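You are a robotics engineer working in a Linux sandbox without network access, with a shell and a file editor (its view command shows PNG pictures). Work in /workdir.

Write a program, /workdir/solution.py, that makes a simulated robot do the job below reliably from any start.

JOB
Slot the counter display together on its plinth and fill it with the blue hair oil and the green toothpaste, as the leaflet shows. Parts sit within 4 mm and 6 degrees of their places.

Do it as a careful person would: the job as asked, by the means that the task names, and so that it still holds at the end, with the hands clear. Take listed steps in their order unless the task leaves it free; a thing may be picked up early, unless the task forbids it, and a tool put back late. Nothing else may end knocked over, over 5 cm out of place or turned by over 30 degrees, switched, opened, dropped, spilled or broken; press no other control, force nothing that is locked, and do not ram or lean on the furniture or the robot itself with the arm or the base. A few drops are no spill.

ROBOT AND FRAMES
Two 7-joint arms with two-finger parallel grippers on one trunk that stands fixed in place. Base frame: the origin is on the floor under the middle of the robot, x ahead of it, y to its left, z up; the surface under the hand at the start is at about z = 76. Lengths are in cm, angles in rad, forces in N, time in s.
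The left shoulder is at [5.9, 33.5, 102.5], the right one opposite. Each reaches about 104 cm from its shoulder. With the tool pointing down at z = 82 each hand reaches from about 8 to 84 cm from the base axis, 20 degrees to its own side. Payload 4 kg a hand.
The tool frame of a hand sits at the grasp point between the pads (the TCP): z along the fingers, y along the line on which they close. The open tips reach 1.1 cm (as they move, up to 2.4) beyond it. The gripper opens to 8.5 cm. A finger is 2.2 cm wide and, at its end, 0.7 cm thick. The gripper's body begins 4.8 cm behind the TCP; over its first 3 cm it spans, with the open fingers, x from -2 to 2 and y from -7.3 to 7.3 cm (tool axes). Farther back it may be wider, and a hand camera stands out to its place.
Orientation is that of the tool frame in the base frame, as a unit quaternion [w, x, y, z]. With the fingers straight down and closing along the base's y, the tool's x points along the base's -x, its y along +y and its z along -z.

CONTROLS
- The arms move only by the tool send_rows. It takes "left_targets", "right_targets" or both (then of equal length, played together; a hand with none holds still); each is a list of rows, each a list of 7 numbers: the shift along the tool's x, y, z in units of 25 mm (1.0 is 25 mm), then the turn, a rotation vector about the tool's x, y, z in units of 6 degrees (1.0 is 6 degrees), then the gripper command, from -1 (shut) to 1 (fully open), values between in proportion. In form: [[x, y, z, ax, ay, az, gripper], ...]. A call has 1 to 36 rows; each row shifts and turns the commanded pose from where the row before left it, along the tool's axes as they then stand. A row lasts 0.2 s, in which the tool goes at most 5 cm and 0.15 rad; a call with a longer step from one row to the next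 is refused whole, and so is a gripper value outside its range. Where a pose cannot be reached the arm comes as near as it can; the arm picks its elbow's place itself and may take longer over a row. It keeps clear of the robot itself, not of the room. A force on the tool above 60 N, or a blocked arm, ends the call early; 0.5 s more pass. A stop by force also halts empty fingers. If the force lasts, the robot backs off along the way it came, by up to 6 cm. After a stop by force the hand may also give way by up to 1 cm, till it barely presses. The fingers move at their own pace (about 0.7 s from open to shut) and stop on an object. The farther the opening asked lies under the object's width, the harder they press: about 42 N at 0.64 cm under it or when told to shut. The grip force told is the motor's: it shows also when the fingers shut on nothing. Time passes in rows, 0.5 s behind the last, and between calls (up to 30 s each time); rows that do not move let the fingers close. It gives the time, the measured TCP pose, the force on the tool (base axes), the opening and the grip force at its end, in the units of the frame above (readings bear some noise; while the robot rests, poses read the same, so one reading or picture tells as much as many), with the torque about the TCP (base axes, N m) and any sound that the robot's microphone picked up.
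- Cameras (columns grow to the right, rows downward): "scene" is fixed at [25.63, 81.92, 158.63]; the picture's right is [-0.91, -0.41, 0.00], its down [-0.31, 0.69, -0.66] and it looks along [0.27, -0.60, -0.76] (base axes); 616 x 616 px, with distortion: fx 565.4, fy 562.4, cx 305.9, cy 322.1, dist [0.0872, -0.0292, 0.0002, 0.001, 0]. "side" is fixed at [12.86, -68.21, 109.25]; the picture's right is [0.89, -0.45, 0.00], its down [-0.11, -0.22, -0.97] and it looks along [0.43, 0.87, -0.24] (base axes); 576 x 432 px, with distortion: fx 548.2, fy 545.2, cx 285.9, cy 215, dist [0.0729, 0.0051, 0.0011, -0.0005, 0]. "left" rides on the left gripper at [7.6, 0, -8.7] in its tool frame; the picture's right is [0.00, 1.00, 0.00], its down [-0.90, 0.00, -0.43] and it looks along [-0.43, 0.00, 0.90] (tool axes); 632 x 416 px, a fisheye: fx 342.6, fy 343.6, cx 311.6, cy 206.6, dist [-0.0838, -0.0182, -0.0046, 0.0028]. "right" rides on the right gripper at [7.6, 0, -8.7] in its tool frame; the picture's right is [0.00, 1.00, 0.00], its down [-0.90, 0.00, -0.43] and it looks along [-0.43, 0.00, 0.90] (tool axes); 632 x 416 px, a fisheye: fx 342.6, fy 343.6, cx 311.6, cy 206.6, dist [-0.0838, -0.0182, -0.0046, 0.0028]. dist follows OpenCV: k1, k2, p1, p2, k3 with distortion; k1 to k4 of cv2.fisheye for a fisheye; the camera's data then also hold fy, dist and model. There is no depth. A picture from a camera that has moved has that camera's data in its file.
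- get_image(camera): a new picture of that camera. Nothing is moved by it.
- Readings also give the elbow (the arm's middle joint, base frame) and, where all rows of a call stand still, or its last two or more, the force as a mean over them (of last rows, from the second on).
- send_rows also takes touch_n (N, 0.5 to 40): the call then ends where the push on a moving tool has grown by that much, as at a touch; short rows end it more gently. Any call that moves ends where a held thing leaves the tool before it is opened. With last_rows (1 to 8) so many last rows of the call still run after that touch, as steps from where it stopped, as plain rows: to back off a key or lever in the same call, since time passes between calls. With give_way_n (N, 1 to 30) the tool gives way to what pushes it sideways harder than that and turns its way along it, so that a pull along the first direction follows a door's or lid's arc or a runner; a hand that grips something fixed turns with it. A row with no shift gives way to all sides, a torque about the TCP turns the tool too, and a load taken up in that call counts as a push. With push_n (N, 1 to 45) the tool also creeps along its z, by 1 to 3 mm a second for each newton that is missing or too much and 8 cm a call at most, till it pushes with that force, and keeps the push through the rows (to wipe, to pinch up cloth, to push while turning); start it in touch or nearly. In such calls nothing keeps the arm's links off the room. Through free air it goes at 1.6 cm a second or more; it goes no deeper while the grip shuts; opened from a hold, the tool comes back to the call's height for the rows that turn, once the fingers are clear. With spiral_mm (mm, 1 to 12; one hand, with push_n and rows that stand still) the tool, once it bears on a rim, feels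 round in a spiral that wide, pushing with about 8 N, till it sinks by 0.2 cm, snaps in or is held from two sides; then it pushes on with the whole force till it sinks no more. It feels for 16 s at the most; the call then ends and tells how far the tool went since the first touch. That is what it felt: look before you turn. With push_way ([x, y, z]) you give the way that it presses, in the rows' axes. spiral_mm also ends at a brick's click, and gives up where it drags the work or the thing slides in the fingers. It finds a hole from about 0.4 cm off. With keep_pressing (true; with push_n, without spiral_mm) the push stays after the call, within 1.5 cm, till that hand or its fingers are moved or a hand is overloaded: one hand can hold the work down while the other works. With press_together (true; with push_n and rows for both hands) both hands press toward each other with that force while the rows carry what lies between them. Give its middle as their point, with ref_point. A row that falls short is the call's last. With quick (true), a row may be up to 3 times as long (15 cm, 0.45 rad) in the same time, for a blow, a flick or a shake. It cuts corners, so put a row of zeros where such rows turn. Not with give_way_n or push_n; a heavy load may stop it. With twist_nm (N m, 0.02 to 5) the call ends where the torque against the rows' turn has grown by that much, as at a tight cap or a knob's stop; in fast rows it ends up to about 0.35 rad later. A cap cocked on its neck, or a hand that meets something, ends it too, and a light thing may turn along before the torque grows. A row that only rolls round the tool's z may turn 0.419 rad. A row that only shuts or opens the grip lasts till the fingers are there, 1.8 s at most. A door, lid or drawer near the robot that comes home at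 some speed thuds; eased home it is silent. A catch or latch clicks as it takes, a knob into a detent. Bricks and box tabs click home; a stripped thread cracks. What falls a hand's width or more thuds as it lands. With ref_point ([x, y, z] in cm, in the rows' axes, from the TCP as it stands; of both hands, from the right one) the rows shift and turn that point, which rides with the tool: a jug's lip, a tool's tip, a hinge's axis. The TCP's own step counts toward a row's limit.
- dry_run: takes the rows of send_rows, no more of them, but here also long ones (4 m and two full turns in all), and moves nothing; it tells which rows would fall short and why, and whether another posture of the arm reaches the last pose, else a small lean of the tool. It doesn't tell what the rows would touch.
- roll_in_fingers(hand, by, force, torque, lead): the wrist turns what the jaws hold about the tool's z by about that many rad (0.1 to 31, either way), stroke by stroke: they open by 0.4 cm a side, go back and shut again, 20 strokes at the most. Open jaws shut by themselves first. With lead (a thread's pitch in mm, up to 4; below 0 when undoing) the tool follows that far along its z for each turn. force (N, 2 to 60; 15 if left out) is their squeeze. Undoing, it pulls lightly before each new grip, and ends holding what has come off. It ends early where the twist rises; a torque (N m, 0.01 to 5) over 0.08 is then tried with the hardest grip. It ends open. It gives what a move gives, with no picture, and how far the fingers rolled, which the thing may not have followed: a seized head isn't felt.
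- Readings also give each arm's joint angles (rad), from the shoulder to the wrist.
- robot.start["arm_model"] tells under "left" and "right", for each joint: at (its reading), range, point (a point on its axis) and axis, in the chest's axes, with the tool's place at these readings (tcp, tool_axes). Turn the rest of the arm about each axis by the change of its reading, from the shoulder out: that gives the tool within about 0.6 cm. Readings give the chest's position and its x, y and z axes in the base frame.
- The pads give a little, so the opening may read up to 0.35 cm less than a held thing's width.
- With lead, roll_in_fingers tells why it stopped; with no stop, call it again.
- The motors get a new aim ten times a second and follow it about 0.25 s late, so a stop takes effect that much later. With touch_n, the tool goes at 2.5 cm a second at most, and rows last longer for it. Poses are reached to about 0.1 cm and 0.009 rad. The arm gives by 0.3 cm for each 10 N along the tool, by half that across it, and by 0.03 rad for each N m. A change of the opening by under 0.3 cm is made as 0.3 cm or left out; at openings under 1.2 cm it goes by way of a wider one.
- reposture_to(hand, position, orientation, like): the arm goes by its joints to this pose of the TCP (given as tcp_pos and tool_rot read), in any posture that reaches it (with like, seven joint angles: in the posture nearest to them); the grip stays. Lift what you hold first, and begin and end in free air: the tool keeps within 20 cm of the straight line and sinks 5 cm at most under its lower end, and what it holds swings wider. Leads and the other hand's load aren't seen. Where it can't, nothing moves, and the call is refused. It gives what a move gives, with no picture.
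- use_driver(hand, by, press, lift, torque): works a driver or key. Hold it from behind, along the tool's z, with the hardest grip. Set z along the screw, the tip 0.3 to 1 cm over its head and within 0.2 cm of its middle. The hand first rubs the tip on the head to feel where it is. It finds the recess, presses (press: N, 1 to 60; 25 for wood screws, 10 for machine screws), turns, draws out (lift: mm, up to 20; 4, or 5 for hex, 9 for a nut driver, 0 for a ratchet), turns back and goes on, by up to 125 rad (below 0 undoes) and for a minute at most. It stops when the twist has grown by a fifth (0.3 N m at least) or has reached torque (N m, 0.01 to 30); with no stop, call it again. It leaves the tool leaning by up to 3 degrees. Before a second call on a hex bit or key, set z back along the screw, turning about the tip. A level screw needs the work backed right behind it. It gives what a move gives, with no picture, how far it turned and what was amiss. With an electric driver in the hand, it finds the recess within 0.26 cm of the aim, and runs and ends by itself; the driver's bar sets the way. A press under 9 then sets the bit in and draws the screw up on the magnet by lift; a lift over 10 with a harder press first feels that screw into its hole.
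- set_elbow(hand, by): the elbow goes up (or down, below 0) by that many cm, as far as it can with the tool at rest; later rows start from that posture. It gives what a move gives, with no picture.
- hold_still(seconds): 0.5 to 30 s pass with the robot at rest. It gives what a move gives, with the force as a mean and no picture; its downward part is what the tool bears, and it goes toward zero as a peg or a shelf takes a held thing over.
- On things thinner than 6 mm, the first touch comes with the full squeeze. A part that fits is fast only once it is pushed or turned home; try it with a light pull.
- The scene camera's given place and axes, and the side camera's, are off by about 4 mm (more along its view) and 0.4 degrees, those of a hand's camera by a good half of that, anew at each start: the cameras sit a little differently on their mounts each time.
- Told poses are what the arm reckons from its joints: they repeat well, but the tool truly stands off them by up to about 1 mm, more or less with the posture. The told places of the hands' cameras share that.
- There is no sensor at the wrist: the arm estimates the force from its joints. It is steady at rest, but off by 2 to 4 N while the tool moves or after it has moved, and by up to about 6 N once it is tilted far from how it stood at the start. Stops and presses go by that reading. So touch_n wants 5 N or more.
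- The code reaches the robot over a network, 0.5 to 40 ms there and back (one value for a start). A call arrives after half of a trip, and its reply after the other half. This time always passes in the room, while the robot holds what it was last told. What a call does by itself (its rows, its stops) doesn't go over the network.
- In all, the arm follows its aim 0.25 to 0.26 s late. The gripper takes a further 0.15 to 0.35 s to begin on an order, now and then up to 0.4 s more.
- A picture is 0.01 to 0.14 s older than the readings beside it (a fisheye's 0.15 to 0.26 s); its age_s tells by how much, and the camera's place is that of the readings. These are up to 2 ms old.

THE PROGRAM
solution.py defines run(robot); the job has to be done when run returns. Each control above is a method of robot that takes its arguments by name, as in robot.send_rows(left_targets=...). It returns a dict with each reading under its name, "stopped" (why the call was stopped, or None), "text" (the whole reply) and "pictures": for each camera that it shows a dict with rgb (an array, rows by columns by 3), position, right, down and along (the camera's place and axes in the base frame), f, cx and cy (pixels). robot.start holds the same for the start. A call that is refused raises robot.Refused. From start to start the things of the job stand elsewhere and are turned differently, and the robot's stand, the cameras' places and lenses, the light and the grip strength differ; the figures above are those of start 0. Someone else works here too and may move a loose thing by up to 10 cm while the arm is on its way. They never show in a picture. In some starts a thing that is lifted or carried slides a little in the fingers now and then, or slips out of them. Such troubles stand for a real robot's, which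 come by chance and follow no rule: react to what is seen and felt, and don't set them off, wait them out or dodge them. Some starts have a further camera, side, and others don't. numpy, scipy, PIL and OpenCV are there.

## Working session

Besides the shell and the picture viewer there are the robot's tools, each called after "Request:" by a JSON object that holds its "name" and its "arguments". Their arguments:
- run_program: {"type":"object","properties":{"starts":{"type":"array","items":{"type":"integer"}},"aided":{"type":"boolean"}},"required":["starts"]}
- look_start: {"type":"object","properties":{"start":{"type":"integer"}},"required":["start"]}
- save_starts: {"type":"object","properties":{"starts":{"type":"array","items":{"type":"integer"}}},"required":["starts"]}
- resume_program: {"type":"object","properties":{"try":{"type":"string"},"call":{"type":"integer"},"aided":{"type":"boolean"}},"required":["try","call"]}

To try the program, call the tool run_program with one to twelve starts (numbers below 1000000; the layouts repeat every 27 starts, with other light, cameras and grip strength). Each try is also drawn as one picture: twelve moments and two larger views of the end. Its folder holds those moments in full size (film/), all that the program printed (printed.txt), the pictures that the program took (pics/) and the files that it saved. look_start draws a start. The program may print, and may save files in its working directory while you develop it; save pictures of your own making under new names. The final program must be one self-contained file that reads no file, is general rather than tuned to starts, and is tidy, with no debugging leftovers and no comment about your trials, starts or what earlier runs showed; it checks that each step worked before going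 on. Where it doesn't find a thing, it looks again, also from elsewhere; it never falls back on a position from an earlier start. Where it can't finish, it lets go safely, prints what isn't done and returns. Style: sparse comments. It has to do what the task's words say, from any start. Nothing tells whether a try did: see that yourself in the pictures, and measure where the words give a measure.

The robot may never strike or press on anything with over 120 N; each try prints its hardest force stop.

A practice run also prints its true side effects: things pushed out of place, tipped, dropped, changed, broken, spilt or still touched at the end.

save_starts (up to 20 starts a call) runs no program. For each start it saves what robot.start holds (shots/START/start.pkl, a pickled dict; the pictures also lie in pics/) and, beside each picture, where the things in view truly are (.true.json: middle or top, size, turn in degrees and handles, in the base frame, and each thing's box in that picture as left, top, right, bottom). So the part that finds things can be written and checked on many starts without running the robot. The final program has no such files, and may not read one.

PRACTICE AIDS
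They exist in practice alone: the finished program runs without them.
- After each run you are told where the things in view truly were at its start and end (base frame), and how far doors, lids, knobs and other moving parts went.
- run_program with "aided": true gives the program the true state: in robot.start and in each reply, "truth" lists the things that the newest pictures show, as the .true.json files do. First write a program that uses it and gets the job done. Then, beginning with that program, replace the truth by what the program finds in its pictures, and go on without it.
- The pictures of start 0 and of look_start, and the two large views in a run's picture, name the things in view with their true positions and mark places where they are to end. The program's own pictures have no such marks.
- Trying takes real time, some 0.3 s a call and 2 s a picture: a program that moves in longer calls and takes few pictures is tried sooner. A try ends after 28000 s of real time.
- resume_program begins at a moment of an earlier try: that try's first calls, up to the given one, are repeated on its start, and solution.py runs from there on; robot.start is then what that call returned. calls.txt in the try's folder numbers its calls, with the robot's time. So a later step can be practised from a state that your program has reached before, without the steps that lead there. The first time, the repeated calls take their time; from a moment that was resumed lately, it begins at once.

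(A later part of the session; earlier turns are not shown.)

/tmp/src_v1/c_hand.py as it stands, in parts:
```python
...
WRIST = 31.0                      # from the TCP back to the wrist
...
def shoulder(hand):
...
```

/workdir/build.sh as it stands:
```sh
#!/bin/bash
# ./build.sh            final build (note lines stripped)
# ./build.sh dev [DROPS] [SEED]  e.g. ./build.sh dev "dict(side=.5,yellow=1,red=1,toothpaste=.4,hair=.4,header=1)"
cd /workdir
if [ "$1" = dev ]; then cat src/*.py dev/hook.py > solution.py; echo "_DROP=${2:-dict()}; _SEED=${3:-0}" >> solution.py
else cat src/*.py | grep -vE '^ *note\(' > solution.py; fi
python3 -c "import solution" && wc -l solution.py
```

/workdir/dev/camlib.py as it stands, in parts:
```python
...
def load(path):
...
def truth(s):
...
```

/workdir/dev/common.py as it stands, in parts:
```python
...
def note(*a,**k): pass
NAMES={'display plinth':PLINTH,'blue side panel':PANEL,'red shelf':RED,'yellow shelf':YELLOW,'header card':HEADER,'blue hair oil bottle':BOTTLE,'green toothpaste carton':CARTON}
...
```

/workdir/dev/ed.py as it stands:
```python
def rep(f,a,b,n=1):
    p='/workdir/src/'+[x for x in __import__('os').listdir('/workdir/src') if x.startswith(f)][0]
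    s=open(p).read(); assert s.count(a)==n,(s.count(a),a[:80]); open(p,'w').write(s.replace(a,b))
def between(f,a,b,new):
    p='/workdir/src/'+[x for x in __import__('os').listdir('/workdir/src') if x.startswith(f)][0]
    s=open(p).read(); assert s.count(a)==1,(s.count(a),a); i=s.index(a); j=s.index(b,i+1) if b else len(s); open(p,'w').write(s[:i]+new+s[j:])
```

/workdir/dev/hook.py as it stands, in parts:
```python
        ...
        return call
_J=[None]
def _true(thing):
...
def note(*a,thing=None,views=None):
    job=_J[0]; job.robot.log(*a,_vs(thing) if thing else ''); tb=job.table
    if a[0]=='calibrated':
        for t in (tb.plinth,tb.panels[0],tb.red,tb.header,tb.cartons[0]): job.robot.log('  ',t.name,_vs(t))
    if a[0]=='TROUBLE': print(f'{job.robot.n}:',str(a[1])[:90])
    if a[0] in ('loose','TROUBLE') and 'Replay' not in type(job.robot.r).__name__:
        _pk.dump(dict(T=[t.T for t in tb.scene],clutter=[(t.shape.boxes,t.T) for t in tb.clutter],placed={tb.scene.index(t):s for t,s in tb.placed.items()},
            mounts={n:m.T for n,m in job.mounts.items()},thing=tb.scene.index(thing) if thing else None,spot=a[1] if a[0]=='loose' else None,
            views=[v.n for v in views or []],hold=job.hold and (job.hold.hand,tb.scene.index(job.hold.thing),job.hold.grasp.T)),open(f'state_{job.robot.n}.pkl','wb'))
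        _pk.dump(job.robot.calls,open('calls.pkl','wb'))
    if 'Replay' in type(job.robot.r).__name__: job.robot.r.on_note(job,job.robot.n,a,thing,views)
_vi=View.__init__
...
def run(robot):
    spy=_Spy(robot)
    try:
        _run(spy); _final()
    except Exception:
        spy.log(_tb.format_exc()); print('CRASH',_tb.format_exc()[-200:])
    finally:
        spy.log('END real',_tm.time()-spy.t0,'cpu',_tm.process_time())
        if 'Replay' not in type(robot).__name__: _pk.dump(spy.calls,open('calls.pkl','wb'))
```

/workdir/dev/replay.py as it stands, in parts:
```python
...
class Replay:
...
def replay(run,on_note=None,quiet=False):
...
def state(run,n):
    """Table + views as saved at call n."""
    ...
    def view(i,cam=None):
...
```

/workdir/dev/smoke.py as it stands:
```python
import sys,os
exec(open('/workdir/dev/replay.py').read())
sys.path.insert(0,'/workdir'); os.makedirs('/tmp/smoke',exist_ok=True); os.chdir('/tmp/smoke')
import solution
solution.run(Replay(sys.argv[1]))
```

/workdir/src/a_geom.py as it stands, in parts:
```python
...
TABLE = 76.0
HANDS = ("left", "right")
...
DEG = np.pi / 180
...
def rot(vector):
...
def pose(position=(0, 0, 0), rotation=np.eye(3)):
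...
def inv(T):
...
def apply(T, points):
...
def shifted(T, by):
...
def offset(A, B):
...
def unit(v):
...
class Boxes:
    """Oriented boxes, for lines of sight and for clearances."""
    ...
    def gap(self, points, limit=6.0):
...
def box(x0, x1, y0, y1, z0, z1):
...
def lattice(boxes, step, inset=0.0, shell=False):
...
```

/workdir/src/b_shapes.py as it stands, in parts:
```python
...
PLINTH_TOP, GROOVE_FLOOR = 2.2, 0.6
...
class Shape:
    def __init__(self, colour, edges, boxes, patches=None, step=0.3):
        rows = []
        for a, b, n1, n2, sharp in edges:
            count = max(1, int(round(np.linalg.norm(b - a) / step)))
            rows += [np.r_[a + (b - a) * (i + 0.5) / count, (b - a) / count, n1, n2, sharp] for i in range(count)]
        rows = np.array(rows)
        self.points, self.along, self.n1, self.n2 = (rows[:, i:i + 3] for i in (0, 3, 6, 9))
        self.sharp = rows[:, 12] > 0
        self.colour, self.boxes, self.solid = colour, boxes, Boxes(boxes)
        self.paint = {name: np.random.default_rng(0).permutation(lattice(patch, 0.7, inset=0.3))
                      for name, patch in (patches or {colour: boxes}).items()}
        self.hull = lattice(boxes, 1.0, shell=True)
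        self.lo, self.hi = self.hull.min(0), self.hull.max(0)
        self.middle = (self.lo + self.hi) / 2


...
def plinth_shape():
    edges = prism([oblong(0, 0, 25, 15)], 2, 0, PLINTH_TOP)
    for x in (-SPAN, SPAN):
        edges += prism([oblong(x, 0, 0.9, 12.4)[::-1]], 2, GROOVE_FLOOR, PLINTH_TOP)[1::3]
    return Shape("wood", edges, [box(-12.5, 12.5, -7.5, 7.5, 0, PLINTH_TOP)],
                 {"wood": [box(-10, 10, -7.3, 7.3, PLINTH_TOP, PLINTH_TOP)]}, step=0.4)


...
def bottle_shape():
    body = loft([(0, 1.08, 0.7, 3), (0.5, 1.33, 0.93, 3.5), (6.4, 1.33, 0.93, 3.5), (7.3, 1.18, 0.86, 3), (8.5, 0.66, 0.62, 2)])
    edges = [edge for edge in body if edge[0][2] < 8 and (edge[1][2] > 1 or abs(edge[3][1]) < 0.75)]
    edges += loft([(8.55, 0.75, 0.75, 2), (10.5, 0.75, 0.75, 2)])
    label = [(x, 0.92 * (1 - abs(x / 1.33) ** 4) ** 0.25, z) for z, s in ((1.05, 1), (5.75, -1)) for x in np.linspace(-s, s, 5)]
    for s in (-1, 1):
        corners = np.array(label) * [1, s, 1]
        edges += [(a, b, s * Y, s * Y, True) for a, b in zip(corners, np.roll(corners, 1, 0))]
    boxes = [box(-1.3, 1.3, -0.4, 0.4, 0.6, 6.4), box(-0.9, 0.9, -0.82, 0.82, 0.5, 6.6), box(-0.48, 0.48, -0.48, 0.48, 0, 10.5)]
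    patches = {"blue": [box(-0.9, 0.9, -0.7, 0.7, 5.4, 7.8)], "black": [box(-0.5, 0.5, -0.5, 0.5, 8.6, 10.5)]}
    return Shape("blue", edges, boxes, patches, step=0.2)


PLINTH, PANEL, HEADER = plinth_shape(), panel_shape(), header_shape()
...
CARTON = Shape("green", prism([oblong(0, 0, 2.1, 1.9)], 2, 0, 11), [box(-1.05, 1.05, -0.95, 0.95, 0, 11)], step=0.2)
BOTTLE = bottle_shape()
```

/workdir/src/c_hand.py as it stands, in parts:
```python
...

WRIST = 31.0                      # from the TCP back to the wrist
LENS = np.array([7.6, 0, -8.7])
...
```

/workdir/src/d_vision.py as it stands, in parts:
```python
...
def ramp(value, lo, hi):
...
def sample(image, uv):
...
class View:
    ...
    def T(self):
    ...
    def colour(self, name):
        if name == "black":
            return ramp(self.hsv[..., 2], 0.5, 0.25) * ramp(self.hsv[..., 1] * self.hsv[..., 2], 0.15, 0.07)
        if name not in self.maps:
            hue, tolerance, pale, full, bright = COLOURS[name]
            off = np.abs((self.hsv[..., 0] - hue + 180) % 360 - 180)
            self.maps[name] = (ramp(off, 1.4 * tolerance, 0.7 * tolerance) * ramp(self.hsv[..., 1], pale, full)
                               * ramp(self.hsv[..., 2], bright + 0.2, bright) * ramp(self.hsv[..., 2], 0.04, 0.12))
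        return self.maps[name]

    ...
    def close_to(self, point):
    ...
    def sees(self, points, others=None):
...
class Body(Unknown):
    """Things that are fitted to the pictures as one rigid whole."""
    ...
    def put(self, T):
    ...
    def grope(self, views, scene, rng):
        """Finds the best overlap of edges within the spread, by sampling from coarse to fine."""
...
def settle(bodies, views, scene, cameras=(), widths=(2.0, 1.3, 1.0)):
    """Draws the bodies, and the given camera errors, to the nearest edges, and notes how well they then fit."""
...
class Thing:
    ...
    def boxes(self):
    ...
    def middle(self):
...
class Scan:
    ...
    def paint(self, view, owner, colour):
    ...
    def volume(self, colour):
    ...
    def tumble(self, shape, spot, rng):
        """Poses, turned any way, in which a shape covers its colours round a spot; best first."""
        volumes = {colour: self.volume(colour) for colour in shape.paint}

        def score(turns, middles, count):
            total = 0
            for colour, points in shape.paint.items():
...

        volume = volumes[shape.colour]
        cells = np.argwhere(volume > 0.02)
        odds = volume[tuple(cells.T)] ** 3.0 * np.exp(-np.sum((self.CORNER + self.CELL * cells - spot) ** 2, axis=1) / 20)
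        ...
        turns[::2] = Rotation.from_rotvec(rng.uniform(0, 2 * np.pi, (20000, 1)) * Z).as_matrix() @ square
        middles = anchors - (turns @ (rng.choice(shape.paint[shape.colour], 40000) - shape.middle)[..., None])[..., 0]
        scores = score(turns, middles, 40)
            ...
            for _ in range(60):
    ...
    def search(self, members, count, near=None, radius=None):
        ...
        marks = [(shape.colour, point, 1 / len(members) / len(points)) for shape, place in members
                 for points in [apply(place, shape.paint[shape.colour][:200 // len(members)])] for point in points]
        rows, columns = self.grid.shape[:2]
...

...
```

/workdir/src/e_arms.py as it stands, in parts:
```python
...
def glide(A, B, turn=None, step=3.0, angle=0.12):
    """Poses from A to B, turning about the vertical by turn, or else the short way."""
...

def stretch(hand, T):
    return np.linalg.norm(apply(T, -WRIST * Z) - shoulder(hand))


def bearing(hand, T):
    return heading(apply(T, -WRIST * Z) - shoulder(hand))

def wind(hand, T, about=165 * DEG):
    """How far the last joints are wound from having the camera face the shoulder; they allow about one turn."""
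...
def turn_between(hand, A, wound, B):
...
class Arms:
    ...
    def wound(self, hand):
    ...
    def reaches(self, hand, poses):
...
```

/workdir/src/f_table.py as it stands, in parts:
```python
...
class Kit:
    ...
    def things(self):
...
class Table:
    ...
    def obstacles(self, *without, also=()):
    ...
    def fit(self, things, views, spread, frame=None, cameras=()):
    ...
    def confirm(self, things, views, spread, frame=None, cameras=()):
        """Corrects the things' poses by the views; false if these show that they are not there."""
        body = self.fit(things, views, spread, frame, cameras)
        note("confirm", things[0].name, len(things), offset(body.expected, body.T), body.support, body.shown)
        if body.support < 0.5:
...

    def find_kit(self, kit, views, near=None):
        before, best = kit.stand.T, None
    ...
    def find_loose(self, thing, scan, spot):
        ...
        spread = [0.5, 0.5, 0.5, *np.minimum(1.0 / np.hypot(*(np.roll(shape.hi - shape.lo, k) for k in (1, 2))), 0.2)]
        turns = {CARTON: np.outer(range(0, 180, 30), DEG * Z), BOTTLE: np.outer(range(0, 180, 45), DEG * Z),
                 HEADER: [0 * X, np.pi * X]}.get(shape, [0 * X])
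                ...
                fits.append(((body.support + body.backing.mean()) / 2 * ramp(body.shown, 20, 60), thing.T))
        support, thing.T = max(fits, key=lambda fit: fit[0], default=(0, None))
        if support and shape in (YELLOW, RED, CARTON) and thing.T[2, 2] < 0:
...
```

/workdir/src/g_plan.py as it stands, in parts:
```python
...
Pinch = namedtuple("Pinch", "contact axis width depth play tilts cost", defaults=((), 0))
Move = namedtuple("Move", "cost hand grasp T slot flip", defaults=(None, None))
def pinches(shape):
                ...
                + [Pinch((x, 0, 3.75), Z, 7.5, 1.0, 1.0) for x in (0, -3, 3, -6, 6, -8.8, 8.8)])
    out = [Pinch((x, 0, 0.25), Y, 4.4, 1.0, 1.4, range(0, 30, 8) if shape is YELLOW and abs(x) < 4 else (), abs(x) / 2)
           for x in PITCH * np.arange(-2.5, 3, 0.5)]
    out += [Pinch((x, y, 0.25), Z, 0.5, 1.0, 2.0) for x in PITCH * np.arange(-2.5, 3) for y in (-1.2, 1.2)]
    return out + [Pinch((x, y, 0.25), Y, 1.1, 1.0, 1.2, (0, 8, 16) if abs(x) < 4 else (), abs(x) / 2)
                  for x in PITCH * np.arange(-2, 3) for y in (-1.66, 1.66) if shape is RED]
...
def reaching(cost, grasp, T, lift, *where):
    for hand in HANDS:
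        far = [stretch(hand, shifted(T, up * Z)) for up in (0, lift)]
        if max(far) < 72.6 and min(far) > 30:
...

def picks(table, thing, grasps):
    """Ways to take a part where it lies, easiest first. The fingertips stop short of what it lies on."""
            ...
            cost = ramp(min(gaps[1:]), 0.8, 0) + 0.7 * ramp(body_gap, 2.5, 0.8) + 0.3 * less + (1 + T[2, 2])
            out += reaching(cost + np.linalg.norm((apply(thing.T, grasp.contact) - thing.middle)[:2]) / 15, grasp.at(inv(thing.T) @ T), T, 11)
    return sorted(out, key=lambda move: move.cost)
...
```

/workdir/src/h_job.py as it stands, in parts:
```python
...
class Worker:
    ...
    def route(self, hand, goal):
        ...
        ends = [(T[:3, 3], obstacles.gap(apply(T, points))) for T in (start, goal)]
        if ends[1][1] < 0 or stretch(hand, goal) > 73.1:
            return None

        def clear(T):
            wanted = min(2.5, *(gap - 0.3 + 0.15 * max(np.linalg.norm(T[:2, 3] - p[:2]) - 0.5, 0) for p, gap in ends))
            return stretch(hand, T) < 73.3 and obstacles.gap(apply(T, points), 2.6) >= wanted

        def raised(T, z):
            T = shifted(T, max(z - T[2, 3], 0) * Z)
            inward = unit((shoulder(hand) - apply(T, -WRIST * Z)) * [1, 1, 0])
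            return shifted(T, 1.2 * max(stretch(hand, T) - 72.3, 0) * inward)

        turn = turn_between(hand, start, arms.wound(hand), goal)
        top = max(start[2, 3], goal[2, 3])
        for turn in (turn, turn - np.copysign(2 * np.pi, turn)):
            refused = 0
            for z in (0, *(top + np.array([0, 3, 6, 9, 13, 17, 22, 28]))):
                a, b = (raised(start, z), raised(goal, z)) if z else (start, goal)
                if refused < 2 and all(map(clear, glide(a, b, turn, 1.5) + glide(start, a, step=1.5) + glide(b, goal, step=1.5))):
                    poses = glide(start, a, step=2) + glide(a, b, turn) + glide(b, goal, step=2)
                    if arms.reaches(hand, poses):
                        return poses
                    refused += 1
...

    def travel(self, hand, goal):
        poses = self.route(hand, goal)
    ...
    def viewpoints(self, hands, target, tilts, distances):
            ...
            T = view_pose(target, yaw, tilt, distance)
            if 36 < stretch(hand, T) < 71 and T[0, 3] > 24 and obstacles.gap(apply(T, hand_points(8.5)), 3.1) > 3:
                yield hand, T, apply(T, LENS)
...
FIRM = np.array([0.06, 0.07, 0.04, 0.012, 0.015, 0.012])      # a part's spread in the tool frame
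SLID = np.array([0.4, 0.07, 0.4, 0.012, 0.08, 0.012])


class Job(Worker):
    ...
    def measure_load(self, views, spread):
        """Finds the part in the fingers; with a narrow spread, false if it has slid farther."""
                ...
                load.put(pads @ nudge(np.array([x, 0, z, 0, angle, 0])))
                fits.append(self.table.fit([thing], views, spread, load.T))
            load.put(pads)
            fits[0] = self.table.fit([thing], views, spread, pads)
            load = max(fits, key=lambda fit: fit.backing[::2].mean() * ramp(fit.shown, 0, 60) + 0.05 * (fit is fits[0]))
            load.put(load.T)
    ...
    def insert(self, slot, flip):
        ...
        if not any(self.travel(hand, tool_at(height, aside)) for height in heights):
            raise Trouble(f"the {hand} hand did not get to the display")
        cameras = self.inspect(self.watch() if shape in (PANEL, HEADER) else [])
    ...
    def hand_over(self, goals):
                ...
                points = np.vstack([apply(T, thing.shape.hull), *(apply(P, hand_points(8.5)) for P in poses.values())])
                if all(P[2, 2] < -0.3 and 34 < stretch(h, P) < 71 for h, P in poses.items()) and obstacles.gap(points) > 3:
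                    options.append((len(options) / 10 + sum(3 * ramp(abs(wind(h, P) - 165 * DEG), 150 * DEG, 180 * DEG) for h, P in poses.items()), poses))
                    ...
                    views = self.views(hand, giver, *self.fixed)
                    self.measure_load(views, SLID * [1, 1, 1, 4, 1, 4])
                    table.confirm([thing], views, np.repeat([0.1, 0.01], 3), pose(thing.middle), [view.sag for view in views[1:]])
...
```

View /tmp/o.png

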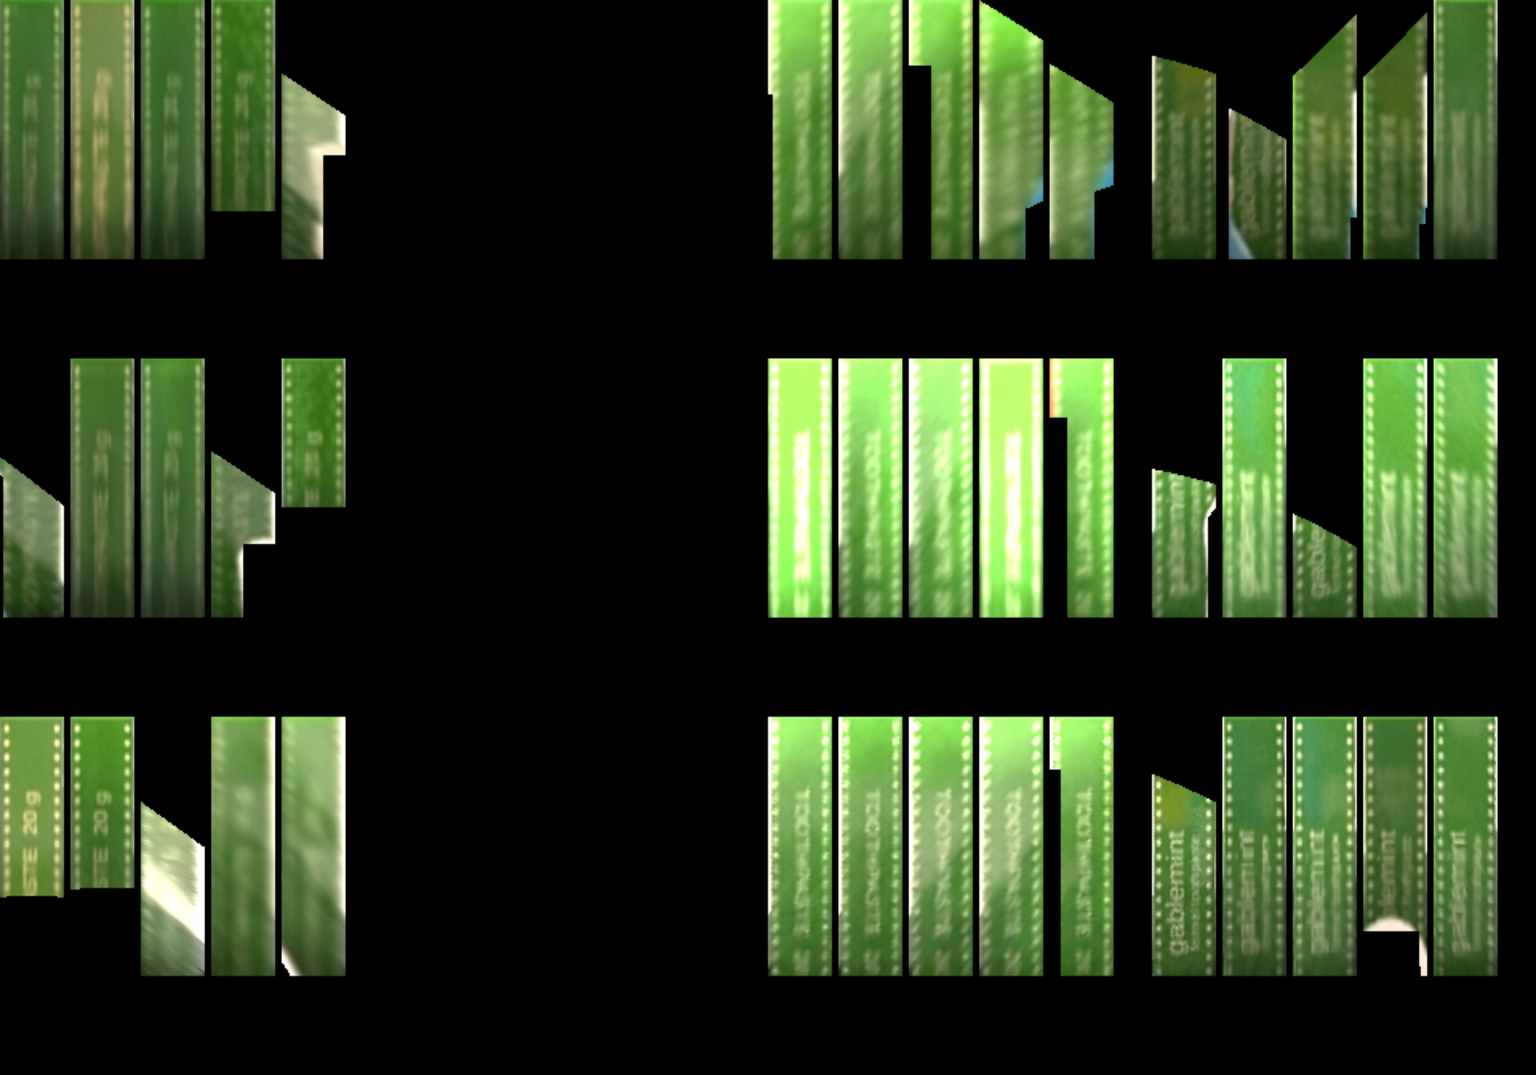

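```bash
cd /workdir && cat >> dev/replay.py <<'E'
def things_of(v): return (v.truth['things'] if isinstance(v.truth,dict) else v.truth) or []
E
cat > /tmp/t.py <<'E'
exec(open('/workdir/dev/replay.py').read())
faces=[[] for _ in range(4)]
for run,n in (('10_3',364),('10_0',185),('10_5',485)):
    s=state(run,n)
    for n,cam in s['pics']:
        if cam not in HANDS or n<200 or n>620: continue
        v=s['view'](n); ts=things_of(v)
        sc=[Thing(t['name'],NAMES[t['name']],pose(t['centre'],rot(Z*t['yaw']*DEG)@rot(X*np.pi*(t['tilt']>90)))@pose(-NAMES[t['name']].middle)) for t in ts if t['tilt']<5 or t['tilt']>175]
        for k in sc:
            if k.shape is not CARTON or k.middle[2]<83 or not v.close_to(k.middle): continue
            body=Body([k],[.15,.15,.1,.01,.01,.015],k.T@pose(CARTON.middle)); body.grope([v],sc,np.random.default_rng(0)); settle([body],[v],sc)
            if body.support<.7: continue
            for f in range(4):
                R=rot(f*np.pi/2*Z); a,b=(1.05,.95)[::1 if f%2==0 else -1]
                g=np.stack(np.meshgrid([a],np.linspace(-1,1,41),np.linspace(11,0,221),indexing='ij'),-1)[0].swapaxes(0,1)@R.T
                P=apply(k.T,g); uv,seen=v.sees(P.reshape(-1,3),Boxes(b for o in sc if o is not k for b in o.boxes())); uv=uv.reshape(221,41,2); seen=seen.reshape(221,41)
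                e=v.T[:3,3]-P[110,20]; q=unit(e)@(k.T[:3,:3]@R[:,0])/(e@e)*seen[40:180].mean()**6
                faces[f].append((q,np.clip(sample(np.float32(v.data['rgb']),uv)*seen[...,None]*1.5,0,255).astype(np.uint8)))
out=np.hstack([np.pad(im,((0,4),(0,4+20*(i==3)),(0,0))) for f in faces for i,(q,im) in enumerate(sorted(f,key=lambda x:-x[0])[:4])])
out=cv2.resize(out,None,fx=2.2,fy=4,interpolation=cv2.INTER_CUBIC)
for z in range(12): cv2.putText(out,f'_{z}',(395,(11-z)*80+2),0,.5,(255,255,0)); cv2.putText(out,f'_{z}',(1275,(11-z)*80+2),0,.5,(255,255,0))
Image.fromarray(out).save('/tmp/o.png')
E
python3 /tmp/t.py
```

```text
(no output)
```

View /tmp/o.png

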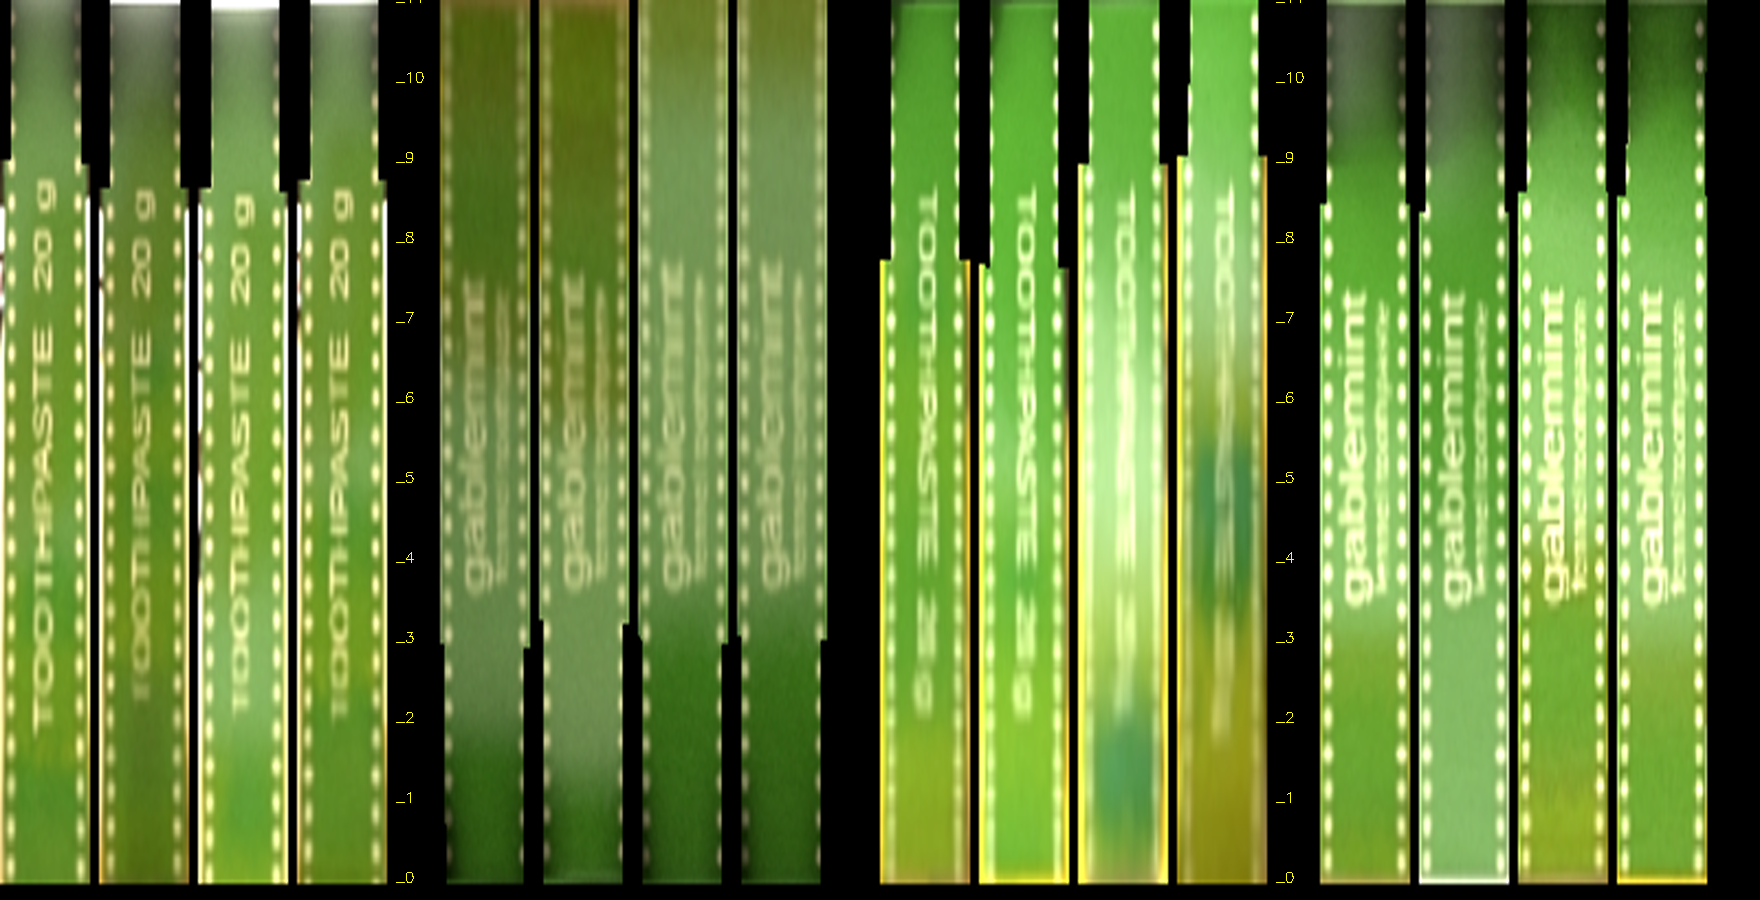

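```bash
cd /workdir
python3 - <<'E'
exec(open('dev/ed.py').read())
# shapes
rep('b','''        self.paint = {name: np.random.default_rng(0).permutation(lattice(patch, 0.7, inset=0.3))
                      for name, patch in (patches or {colour: boxes}).items()}
''','''        self.paint = np.random.default_rng(0).permutation(lattice(patches or boxes, 0.7, inset=0.3))
''')
rep('b','{"wood": [box(-10, 10, -7.3, 7.3, PLINTH_TOP, PLINTH_TOP)]}','[box(-10, 10, -7.3, 7.3, PLINTH_TOP, PLINTH_TOP)]')
rep('b','''    patches = {"blue": [box(-0.9, 0.9, -0.7, 0.7, 5.4, 7.8)], "black": [box(-0.5, 0.5, -0.5, 0.5, 8.6, 10.5)]}
''','''    patches = [box(-0.9, 0.9, -0.7, 0.7, 5.9, 8.1), box(-1.2, 1.2, -0.7, 0.7, 0, 1), *(box(s, 1.3 * s, -0.4, 0.4, 1, 6) for s in (-1, 1))]
''')
# vision
rep('d','''        if name == "black":
            return ramp(self.hsv[..., 2], 0.5, 0.25) * ramp(self.hsv[..., 1] * self.hsv[..., 2], 0.15, 0.07)
''','')
between('d','        volumes = {colour: self.volume(colour)','        cells = np.argwhere','''        volume, corners = self.volume(shape.colour), lattice(shape.boxes, 30) - shape.middle

        def score(turns, middles, count):
            cells = (turns @ (shape.paint[:count] - shape.middle).T + (middles - self.CORNER)[..., None]) / self.CELL
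            lowest = (turns[:, 2] @ corners.T).min(1) + middles[:, 2]
            return ndimage.map_coordinates(volume, cells.swapaxes(0, 1), order=1).mean(1) - 0.3 * np.maximum(TABLE - lowest, 0)

''')
rep('d','rng.choice(shape.paint[shape.colour], 40000)','rng.choice(shape.paint, 40000)')
rep('d','shape.paint[shape.colour][:200','shape.paint[:200')
# arms
between('e','def stretch(hand, T):','def bearing','''def strain(hand, T):
    """Below 0 where the arm is at ease, 1 where its elbow or wrist is close to a limit."""
    way = apply(T, -WRIST * Z) - shoulder(hand)
    stretch, way = np.linalg.norm(way), unit(way)
    dip = np.arccos(np.clip((stretch ** 2 + FOREARM ** 2 - UPPER_ARM ** 2) / (2 * stretch * FOREARM), -1, 1))
    bend = np.arccos((np.cos(dip) * way - np.sin(dip) * unit(Z - way[2] * way)) @ T[:3, 2])
    return max((stretch - 67) / 5.6, (40 - stretch) / 9, (bend - 1.66) / 0.3)


def eased(hand, T):
    """The pose leaned away from the robot as far as the arm needs."""
    axis = rot(bearing(hand, T) * Z) @ -Y
    leaned = (pose(T[:3, 3], rot(angle * DEG * axis) @ T[:3, :3]) for angle in range(40))
    return next((P for P in leaned if strain(hand, P) < 1), T)


''')
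rep('c','WRIST = 31.0                      # from the TCP back to the wrist','UPPER_ARM, FOREARM, WRIST = 42.1, 31.4, 31.0')
# plan
between('g','        far = [stretch(hand','def picks','''        worst = max(0, *(strain(hand, shifted(T, up * Z)) for up in (0, lift)))
        if worst < 1:
            yield Move(cost + 2 * worst ** 2 + ramp(abs(wind(hand, T) - 165 * DEG), 150 * DEG, 180 * DEG), hand, grasp, T, *where)


''')
rep('g','Pinch((x, 0, 0.25), Y, 4.4, 1.0, 1.4,','Pinch((x, 0, 0.25), Y, 4.4, 1.5, 1.4,')
rep('g','Pinch((x, y, 0.25), Y, 1.1, 1.0, 1.2,','Pinch((x, y, 0.25), Y, 1.1, 1.5, 1.0,')
rep('g','T), T, 11)','T), T, 6)')
# job
rep('h','stretch(hand, goal) > 73.1','strain(hand, goal) > 1.12')
between('h','        def clear(T):','    def travel','''        def clear(T):
            wanted = min(2.5, *(gap - 0.3 + 0.15 * max(np.linalg.norm(T[:2, 3] - p[:2]) - 0.5, 0) for p, gap in ends))
            return obstacles.gap(apply(eased(hand, T), points), 2.6) >= wanted

        turn = turn_between(hand, start, arms.wound(hand), goal)
        top = max(start[2, 3], goal[2, 3])
        for turn in (turn, turn - np.copysign(2 * np.pi, turn)):
            refused = 0
            for z in (0, *(top + np.array([0, 3, 6, 9, 13, 17, 22, 28]))):
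                a, b = (shifted(T, max(z - T[2, 3], 0) * Z) for T in (start, goal))
                if refused < 2 and all(map(clear, glide(a, b, turn, 1.5) + glide(start, a, step=1.5) + glide(b, goal, step=1.5))):
                    marks = [eased(hand, T) for T in glide(start, a, step=2) + glide(a, b, turn) + glide(b, goal, step=2)]
                    poses = [T for A, B in zip([start, *marks], [*marks, goal]) for T in glide(A, B, step=3.1, angle=0.135)]
                    if arms.reaches(hand, poses):
                        return poses
                    refused += 1
        return None

''')
rep('h','36 < stretch(hand, T) < 71 and','strain(hand, T) < 0.7 and')
rep('h','34 < stretch(h, P) < 71','strain(h, P) < 0.7')
rep('h','did not get to the display")','did not get to the display", thing)')
rep('h','''                fits.append(self.table.fit([thing], views, spread, load.T))
            load.put(pads)
            fits[0] = self.table.fit([thing], views, spread, pads)
''','''                fits.append(self.table.fit([thing], views, COCKED, load.T))
            load.put(pads)
            fits[0] = self.table.fit([thing], views, COCKED, pads)
''')
rep('h','self.measure_load(views, SLID * [1, 1, 1, 4, 1, 4])','self.measure_load(views, COCKED)')
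rep('h','''SLID = np.array([0.4, 0.07, 0.4, 0.012, 0.08, 0.012])
''','''SLID = np.array([0.4, 0.07, 0.4, 0.012, 0.08, 0.012])
COCKED = np.array([0.4, 0.1, 0.4, 0.1, 0.08, 0.04])
''')
# table
between('f','        body = self.fit(things, views, spread, frame, cameras)\n        note("confirm"','    def find_kit','''        for scale in (1, 3):
            body = self.fit(things, views, np.multiply(spread, scale), frame, cameras)
            note("confirm", things[0].name, len(things), offset(body.expected, body.T), body.support, body.shown)
            if body.support >= 0.55:
                return True
            body.put(body.expected)
        return body.shown < 12

''')
between('f','        turns = {CARTON:','        support, thing.T = max','''        rolls = {CARTON: range(0, 90, 30), BOTTLE: range(0, 180, 45)}.get(shape, [0])
        pivot = pose({BOTTLE: 4.3 * Z}.get(shape, shape.middle))
        found = scan.tumble(shape, spot, self.rng)
        for (score, T), roll, end in itertools.product(found[:3], rolls, [0, np.pi] if shape in (BOTTLE, HEADER) else [0]):
            if score > 0.8 * found[0][0]:
                thing.T = T @ pivot @ pose(rotation=rot(end * X) @ rot(roll * DEG * Z)) @ inv(pivot)
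                body = self.fit([thing], scan.views, spread, thing.T @ pose(shape.middle))
                fits.append(((body.support + body.backing.mean()) / 2 * ramp(body.shown, 20, 60), thing.T))
''')
E
grep -n "stretch" src/*.py; ./build.sh dev "dict(toothpaste=.5,hair=.5)" 1 && python3 dev/smoke.py 10_2; cut -c1-200 /tmp/smoke/log.txt | grep -v "^ " | head -30
```

```text
src/e_arms.py:28:    stretch, way = np.linalg.norm(way), unit(way)
src/e_arms.py:29:    dip = np.arccos(np.clip((stretch ** 2 + FOREARM ** 2 - UPPER_ARM ** 2) / (2 * stretch * FOREARM), -1, 1))
src/e_arms.py:31:    return max((stretch - 67) / 5.6, (40 - stretch) / 9, (bend - 1.66) / 0.3)
1735 solution.py
CRASH  File "/workdir/solution.py", line 1668, in call
    try: d=getattr(s.r,name)(**k)
           ~~~~~~~~~~~~~~~~~^^^^^
  File "<string>", line 26, in call
Done: diverged at 152: send_rows vs hold_still

[9 t18 p2] kit plinth [.99 .51] 
[9 t18 p2] kit shelves [.94 .68] 
[9 t18 p2] kit side panels [.95 .60] 
[9 t18 p2] kit goods [.86 .57] 
[9 t18 p2] kit header card [.98 .18] 
[9 t18 p2] clutter teal [75.00 1.25] [4.50 3.00] 90.00 
[9 t18 p2] clutter red [63.00 -44.00] [8.00 15.00] 90.00 
[46 t96 p10] calibrated 38 [.97 .92 .92 .86 .97] 
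[46 t96 p10]    plinth | T 49.7 9.9 77.1 y77 t0 d[.01 -.02 -.01] -0.4
[46 t96 p10]    side panel | T 51.1 43.8 84.8 y-91 t0 d[-.05 .13 -.01] -0.1
[46 t96 p10]    red shelf | T 41.4 -21.5 77.8 y-87 t0 d[.03 -.06 .06] 0.1
[46 t96 p10]    header card | T 36.7 40.2 80.2 y-94 t0 d[-.01 .05 .04] 0.5
[46 t96 p10]    toothpaste carton | T 63.3 -11.2 82.1 y-85 t0 d[.04 -.09 .06] 0.3
[46 t96 p10] clutter teal [75.00 1.25] [4.50 3.00] 90.00 
[46 t96 p10] clutter red [63.25 -44.25] [8.50 16.50] 90.00 
[47 t96 p10] plan side panel left 1 2.73 [.00 .80 5.30] [.00 .41 -.91] -5.67 True 
[52 t120 p11] confirm side panels 3 <-.05 -.19 .10|-0.0 -0.0 -0.3> .97 191.45 
[52 t120 p11] confirm side panel 1 <.01 .00 .01|-0.2 0.0 -0.1> .98 115.08 
[56 t125 p11] before grip None <.00 -.05 .04|-0.2 0.2 -0.1> | T 50.9 35.8 84.8 y-91 t0 d[-.03 -.05 .10] -0.4
[58 t128 p11] gripped .61 35.60 [1.70 -1.00 -.70] | T 50.9 35.9 84.9 y-91 t0 d[-.03 -.15 -.00] -0.4
[65 t143 p11] watch .51 
[68 t144 p13] confirm plinth 1 <.12 -.06 .04|-0.1 0.1 -0.0> .94 220.38 
[68 t144 p13] load <-.10 .11 .19|-0.2 0.1 0.0> .91 248.10 [.76 .76 .76] | T 47.3 -0.5 89.5 y-103 t0 d[.01 -.09 -.12] -0.4
[73 t148 p15] confirm plinth 1 <-.00 -.04 -.01|-0.1 0.0 0.0> .95 221.64 
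[73 t148 p15] load <.06 .00 .07|-0.1 -0.1 0.0> .93 242.35 [.78 .78 .78] | T 47.1 -0.6 87.3 y-103 t0 d[.02 -.09 -.21] -0.4
[74 t149 p15] entry 0 <-.03 -.01 1.92|0.1 -0.1 -0.0> [.10 -.80 1.30] | T 47.1 -0.6 87.0 y-103 t0 d[.03 -.10 -.22] -0.4
[75 t152 p15] down None -.10 [-.10 .70 -1.00] | T 47.2 -0.7 84.9 y-103 t0 d[-.03 -.06 -.14] -0.4
[78 t154 p17] confirm plinth 1 <-.01 -.01 .03|0.0 -0.1 -0.1> .96 204.57 
[78 t154 p17] load <.00 -.00 -.08|0.1 0.0 0.1> .92 172.69 [.74 .74 .76] | T 47.2 -0.7 85.0 y-103 t0 d[-.05 -.05 -.14] -0.5
[78 t154 p17] seated? <.03 .04 -.05|-0.0 -0.1 -0.1> 
```

```bash
cd /workdir && python3 - <<'E'
s=open('dev/hook.py').read()
s=s.replace("""    if 'Replay' in type(job.robot.r).__name__: job.robot.r.on_note""","""    if a[0]=='PLACED': _TR.clear()
    if a[0]=='TROUBLE':
        _TR.append(str(a[1]))
        if _TR.count(_TR[-1])>=3: raise RuntimeError('3 times')
    if 'Replay' in type(job.robot.r).__name__: job.robot.r.on_note""").replace("_J=[None]","_J=[None]; _TR=[]").replace("print('CRASH',_tb.format_exc()[-200:])","print('CRASH',_tb.format_exc()[-100:])")
open('dev/hook.py','w').write(s)
E
./build.sh dev "dict(toothpaste=.5,hair=.5)" 1
```

```text
1739 solution.py
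```

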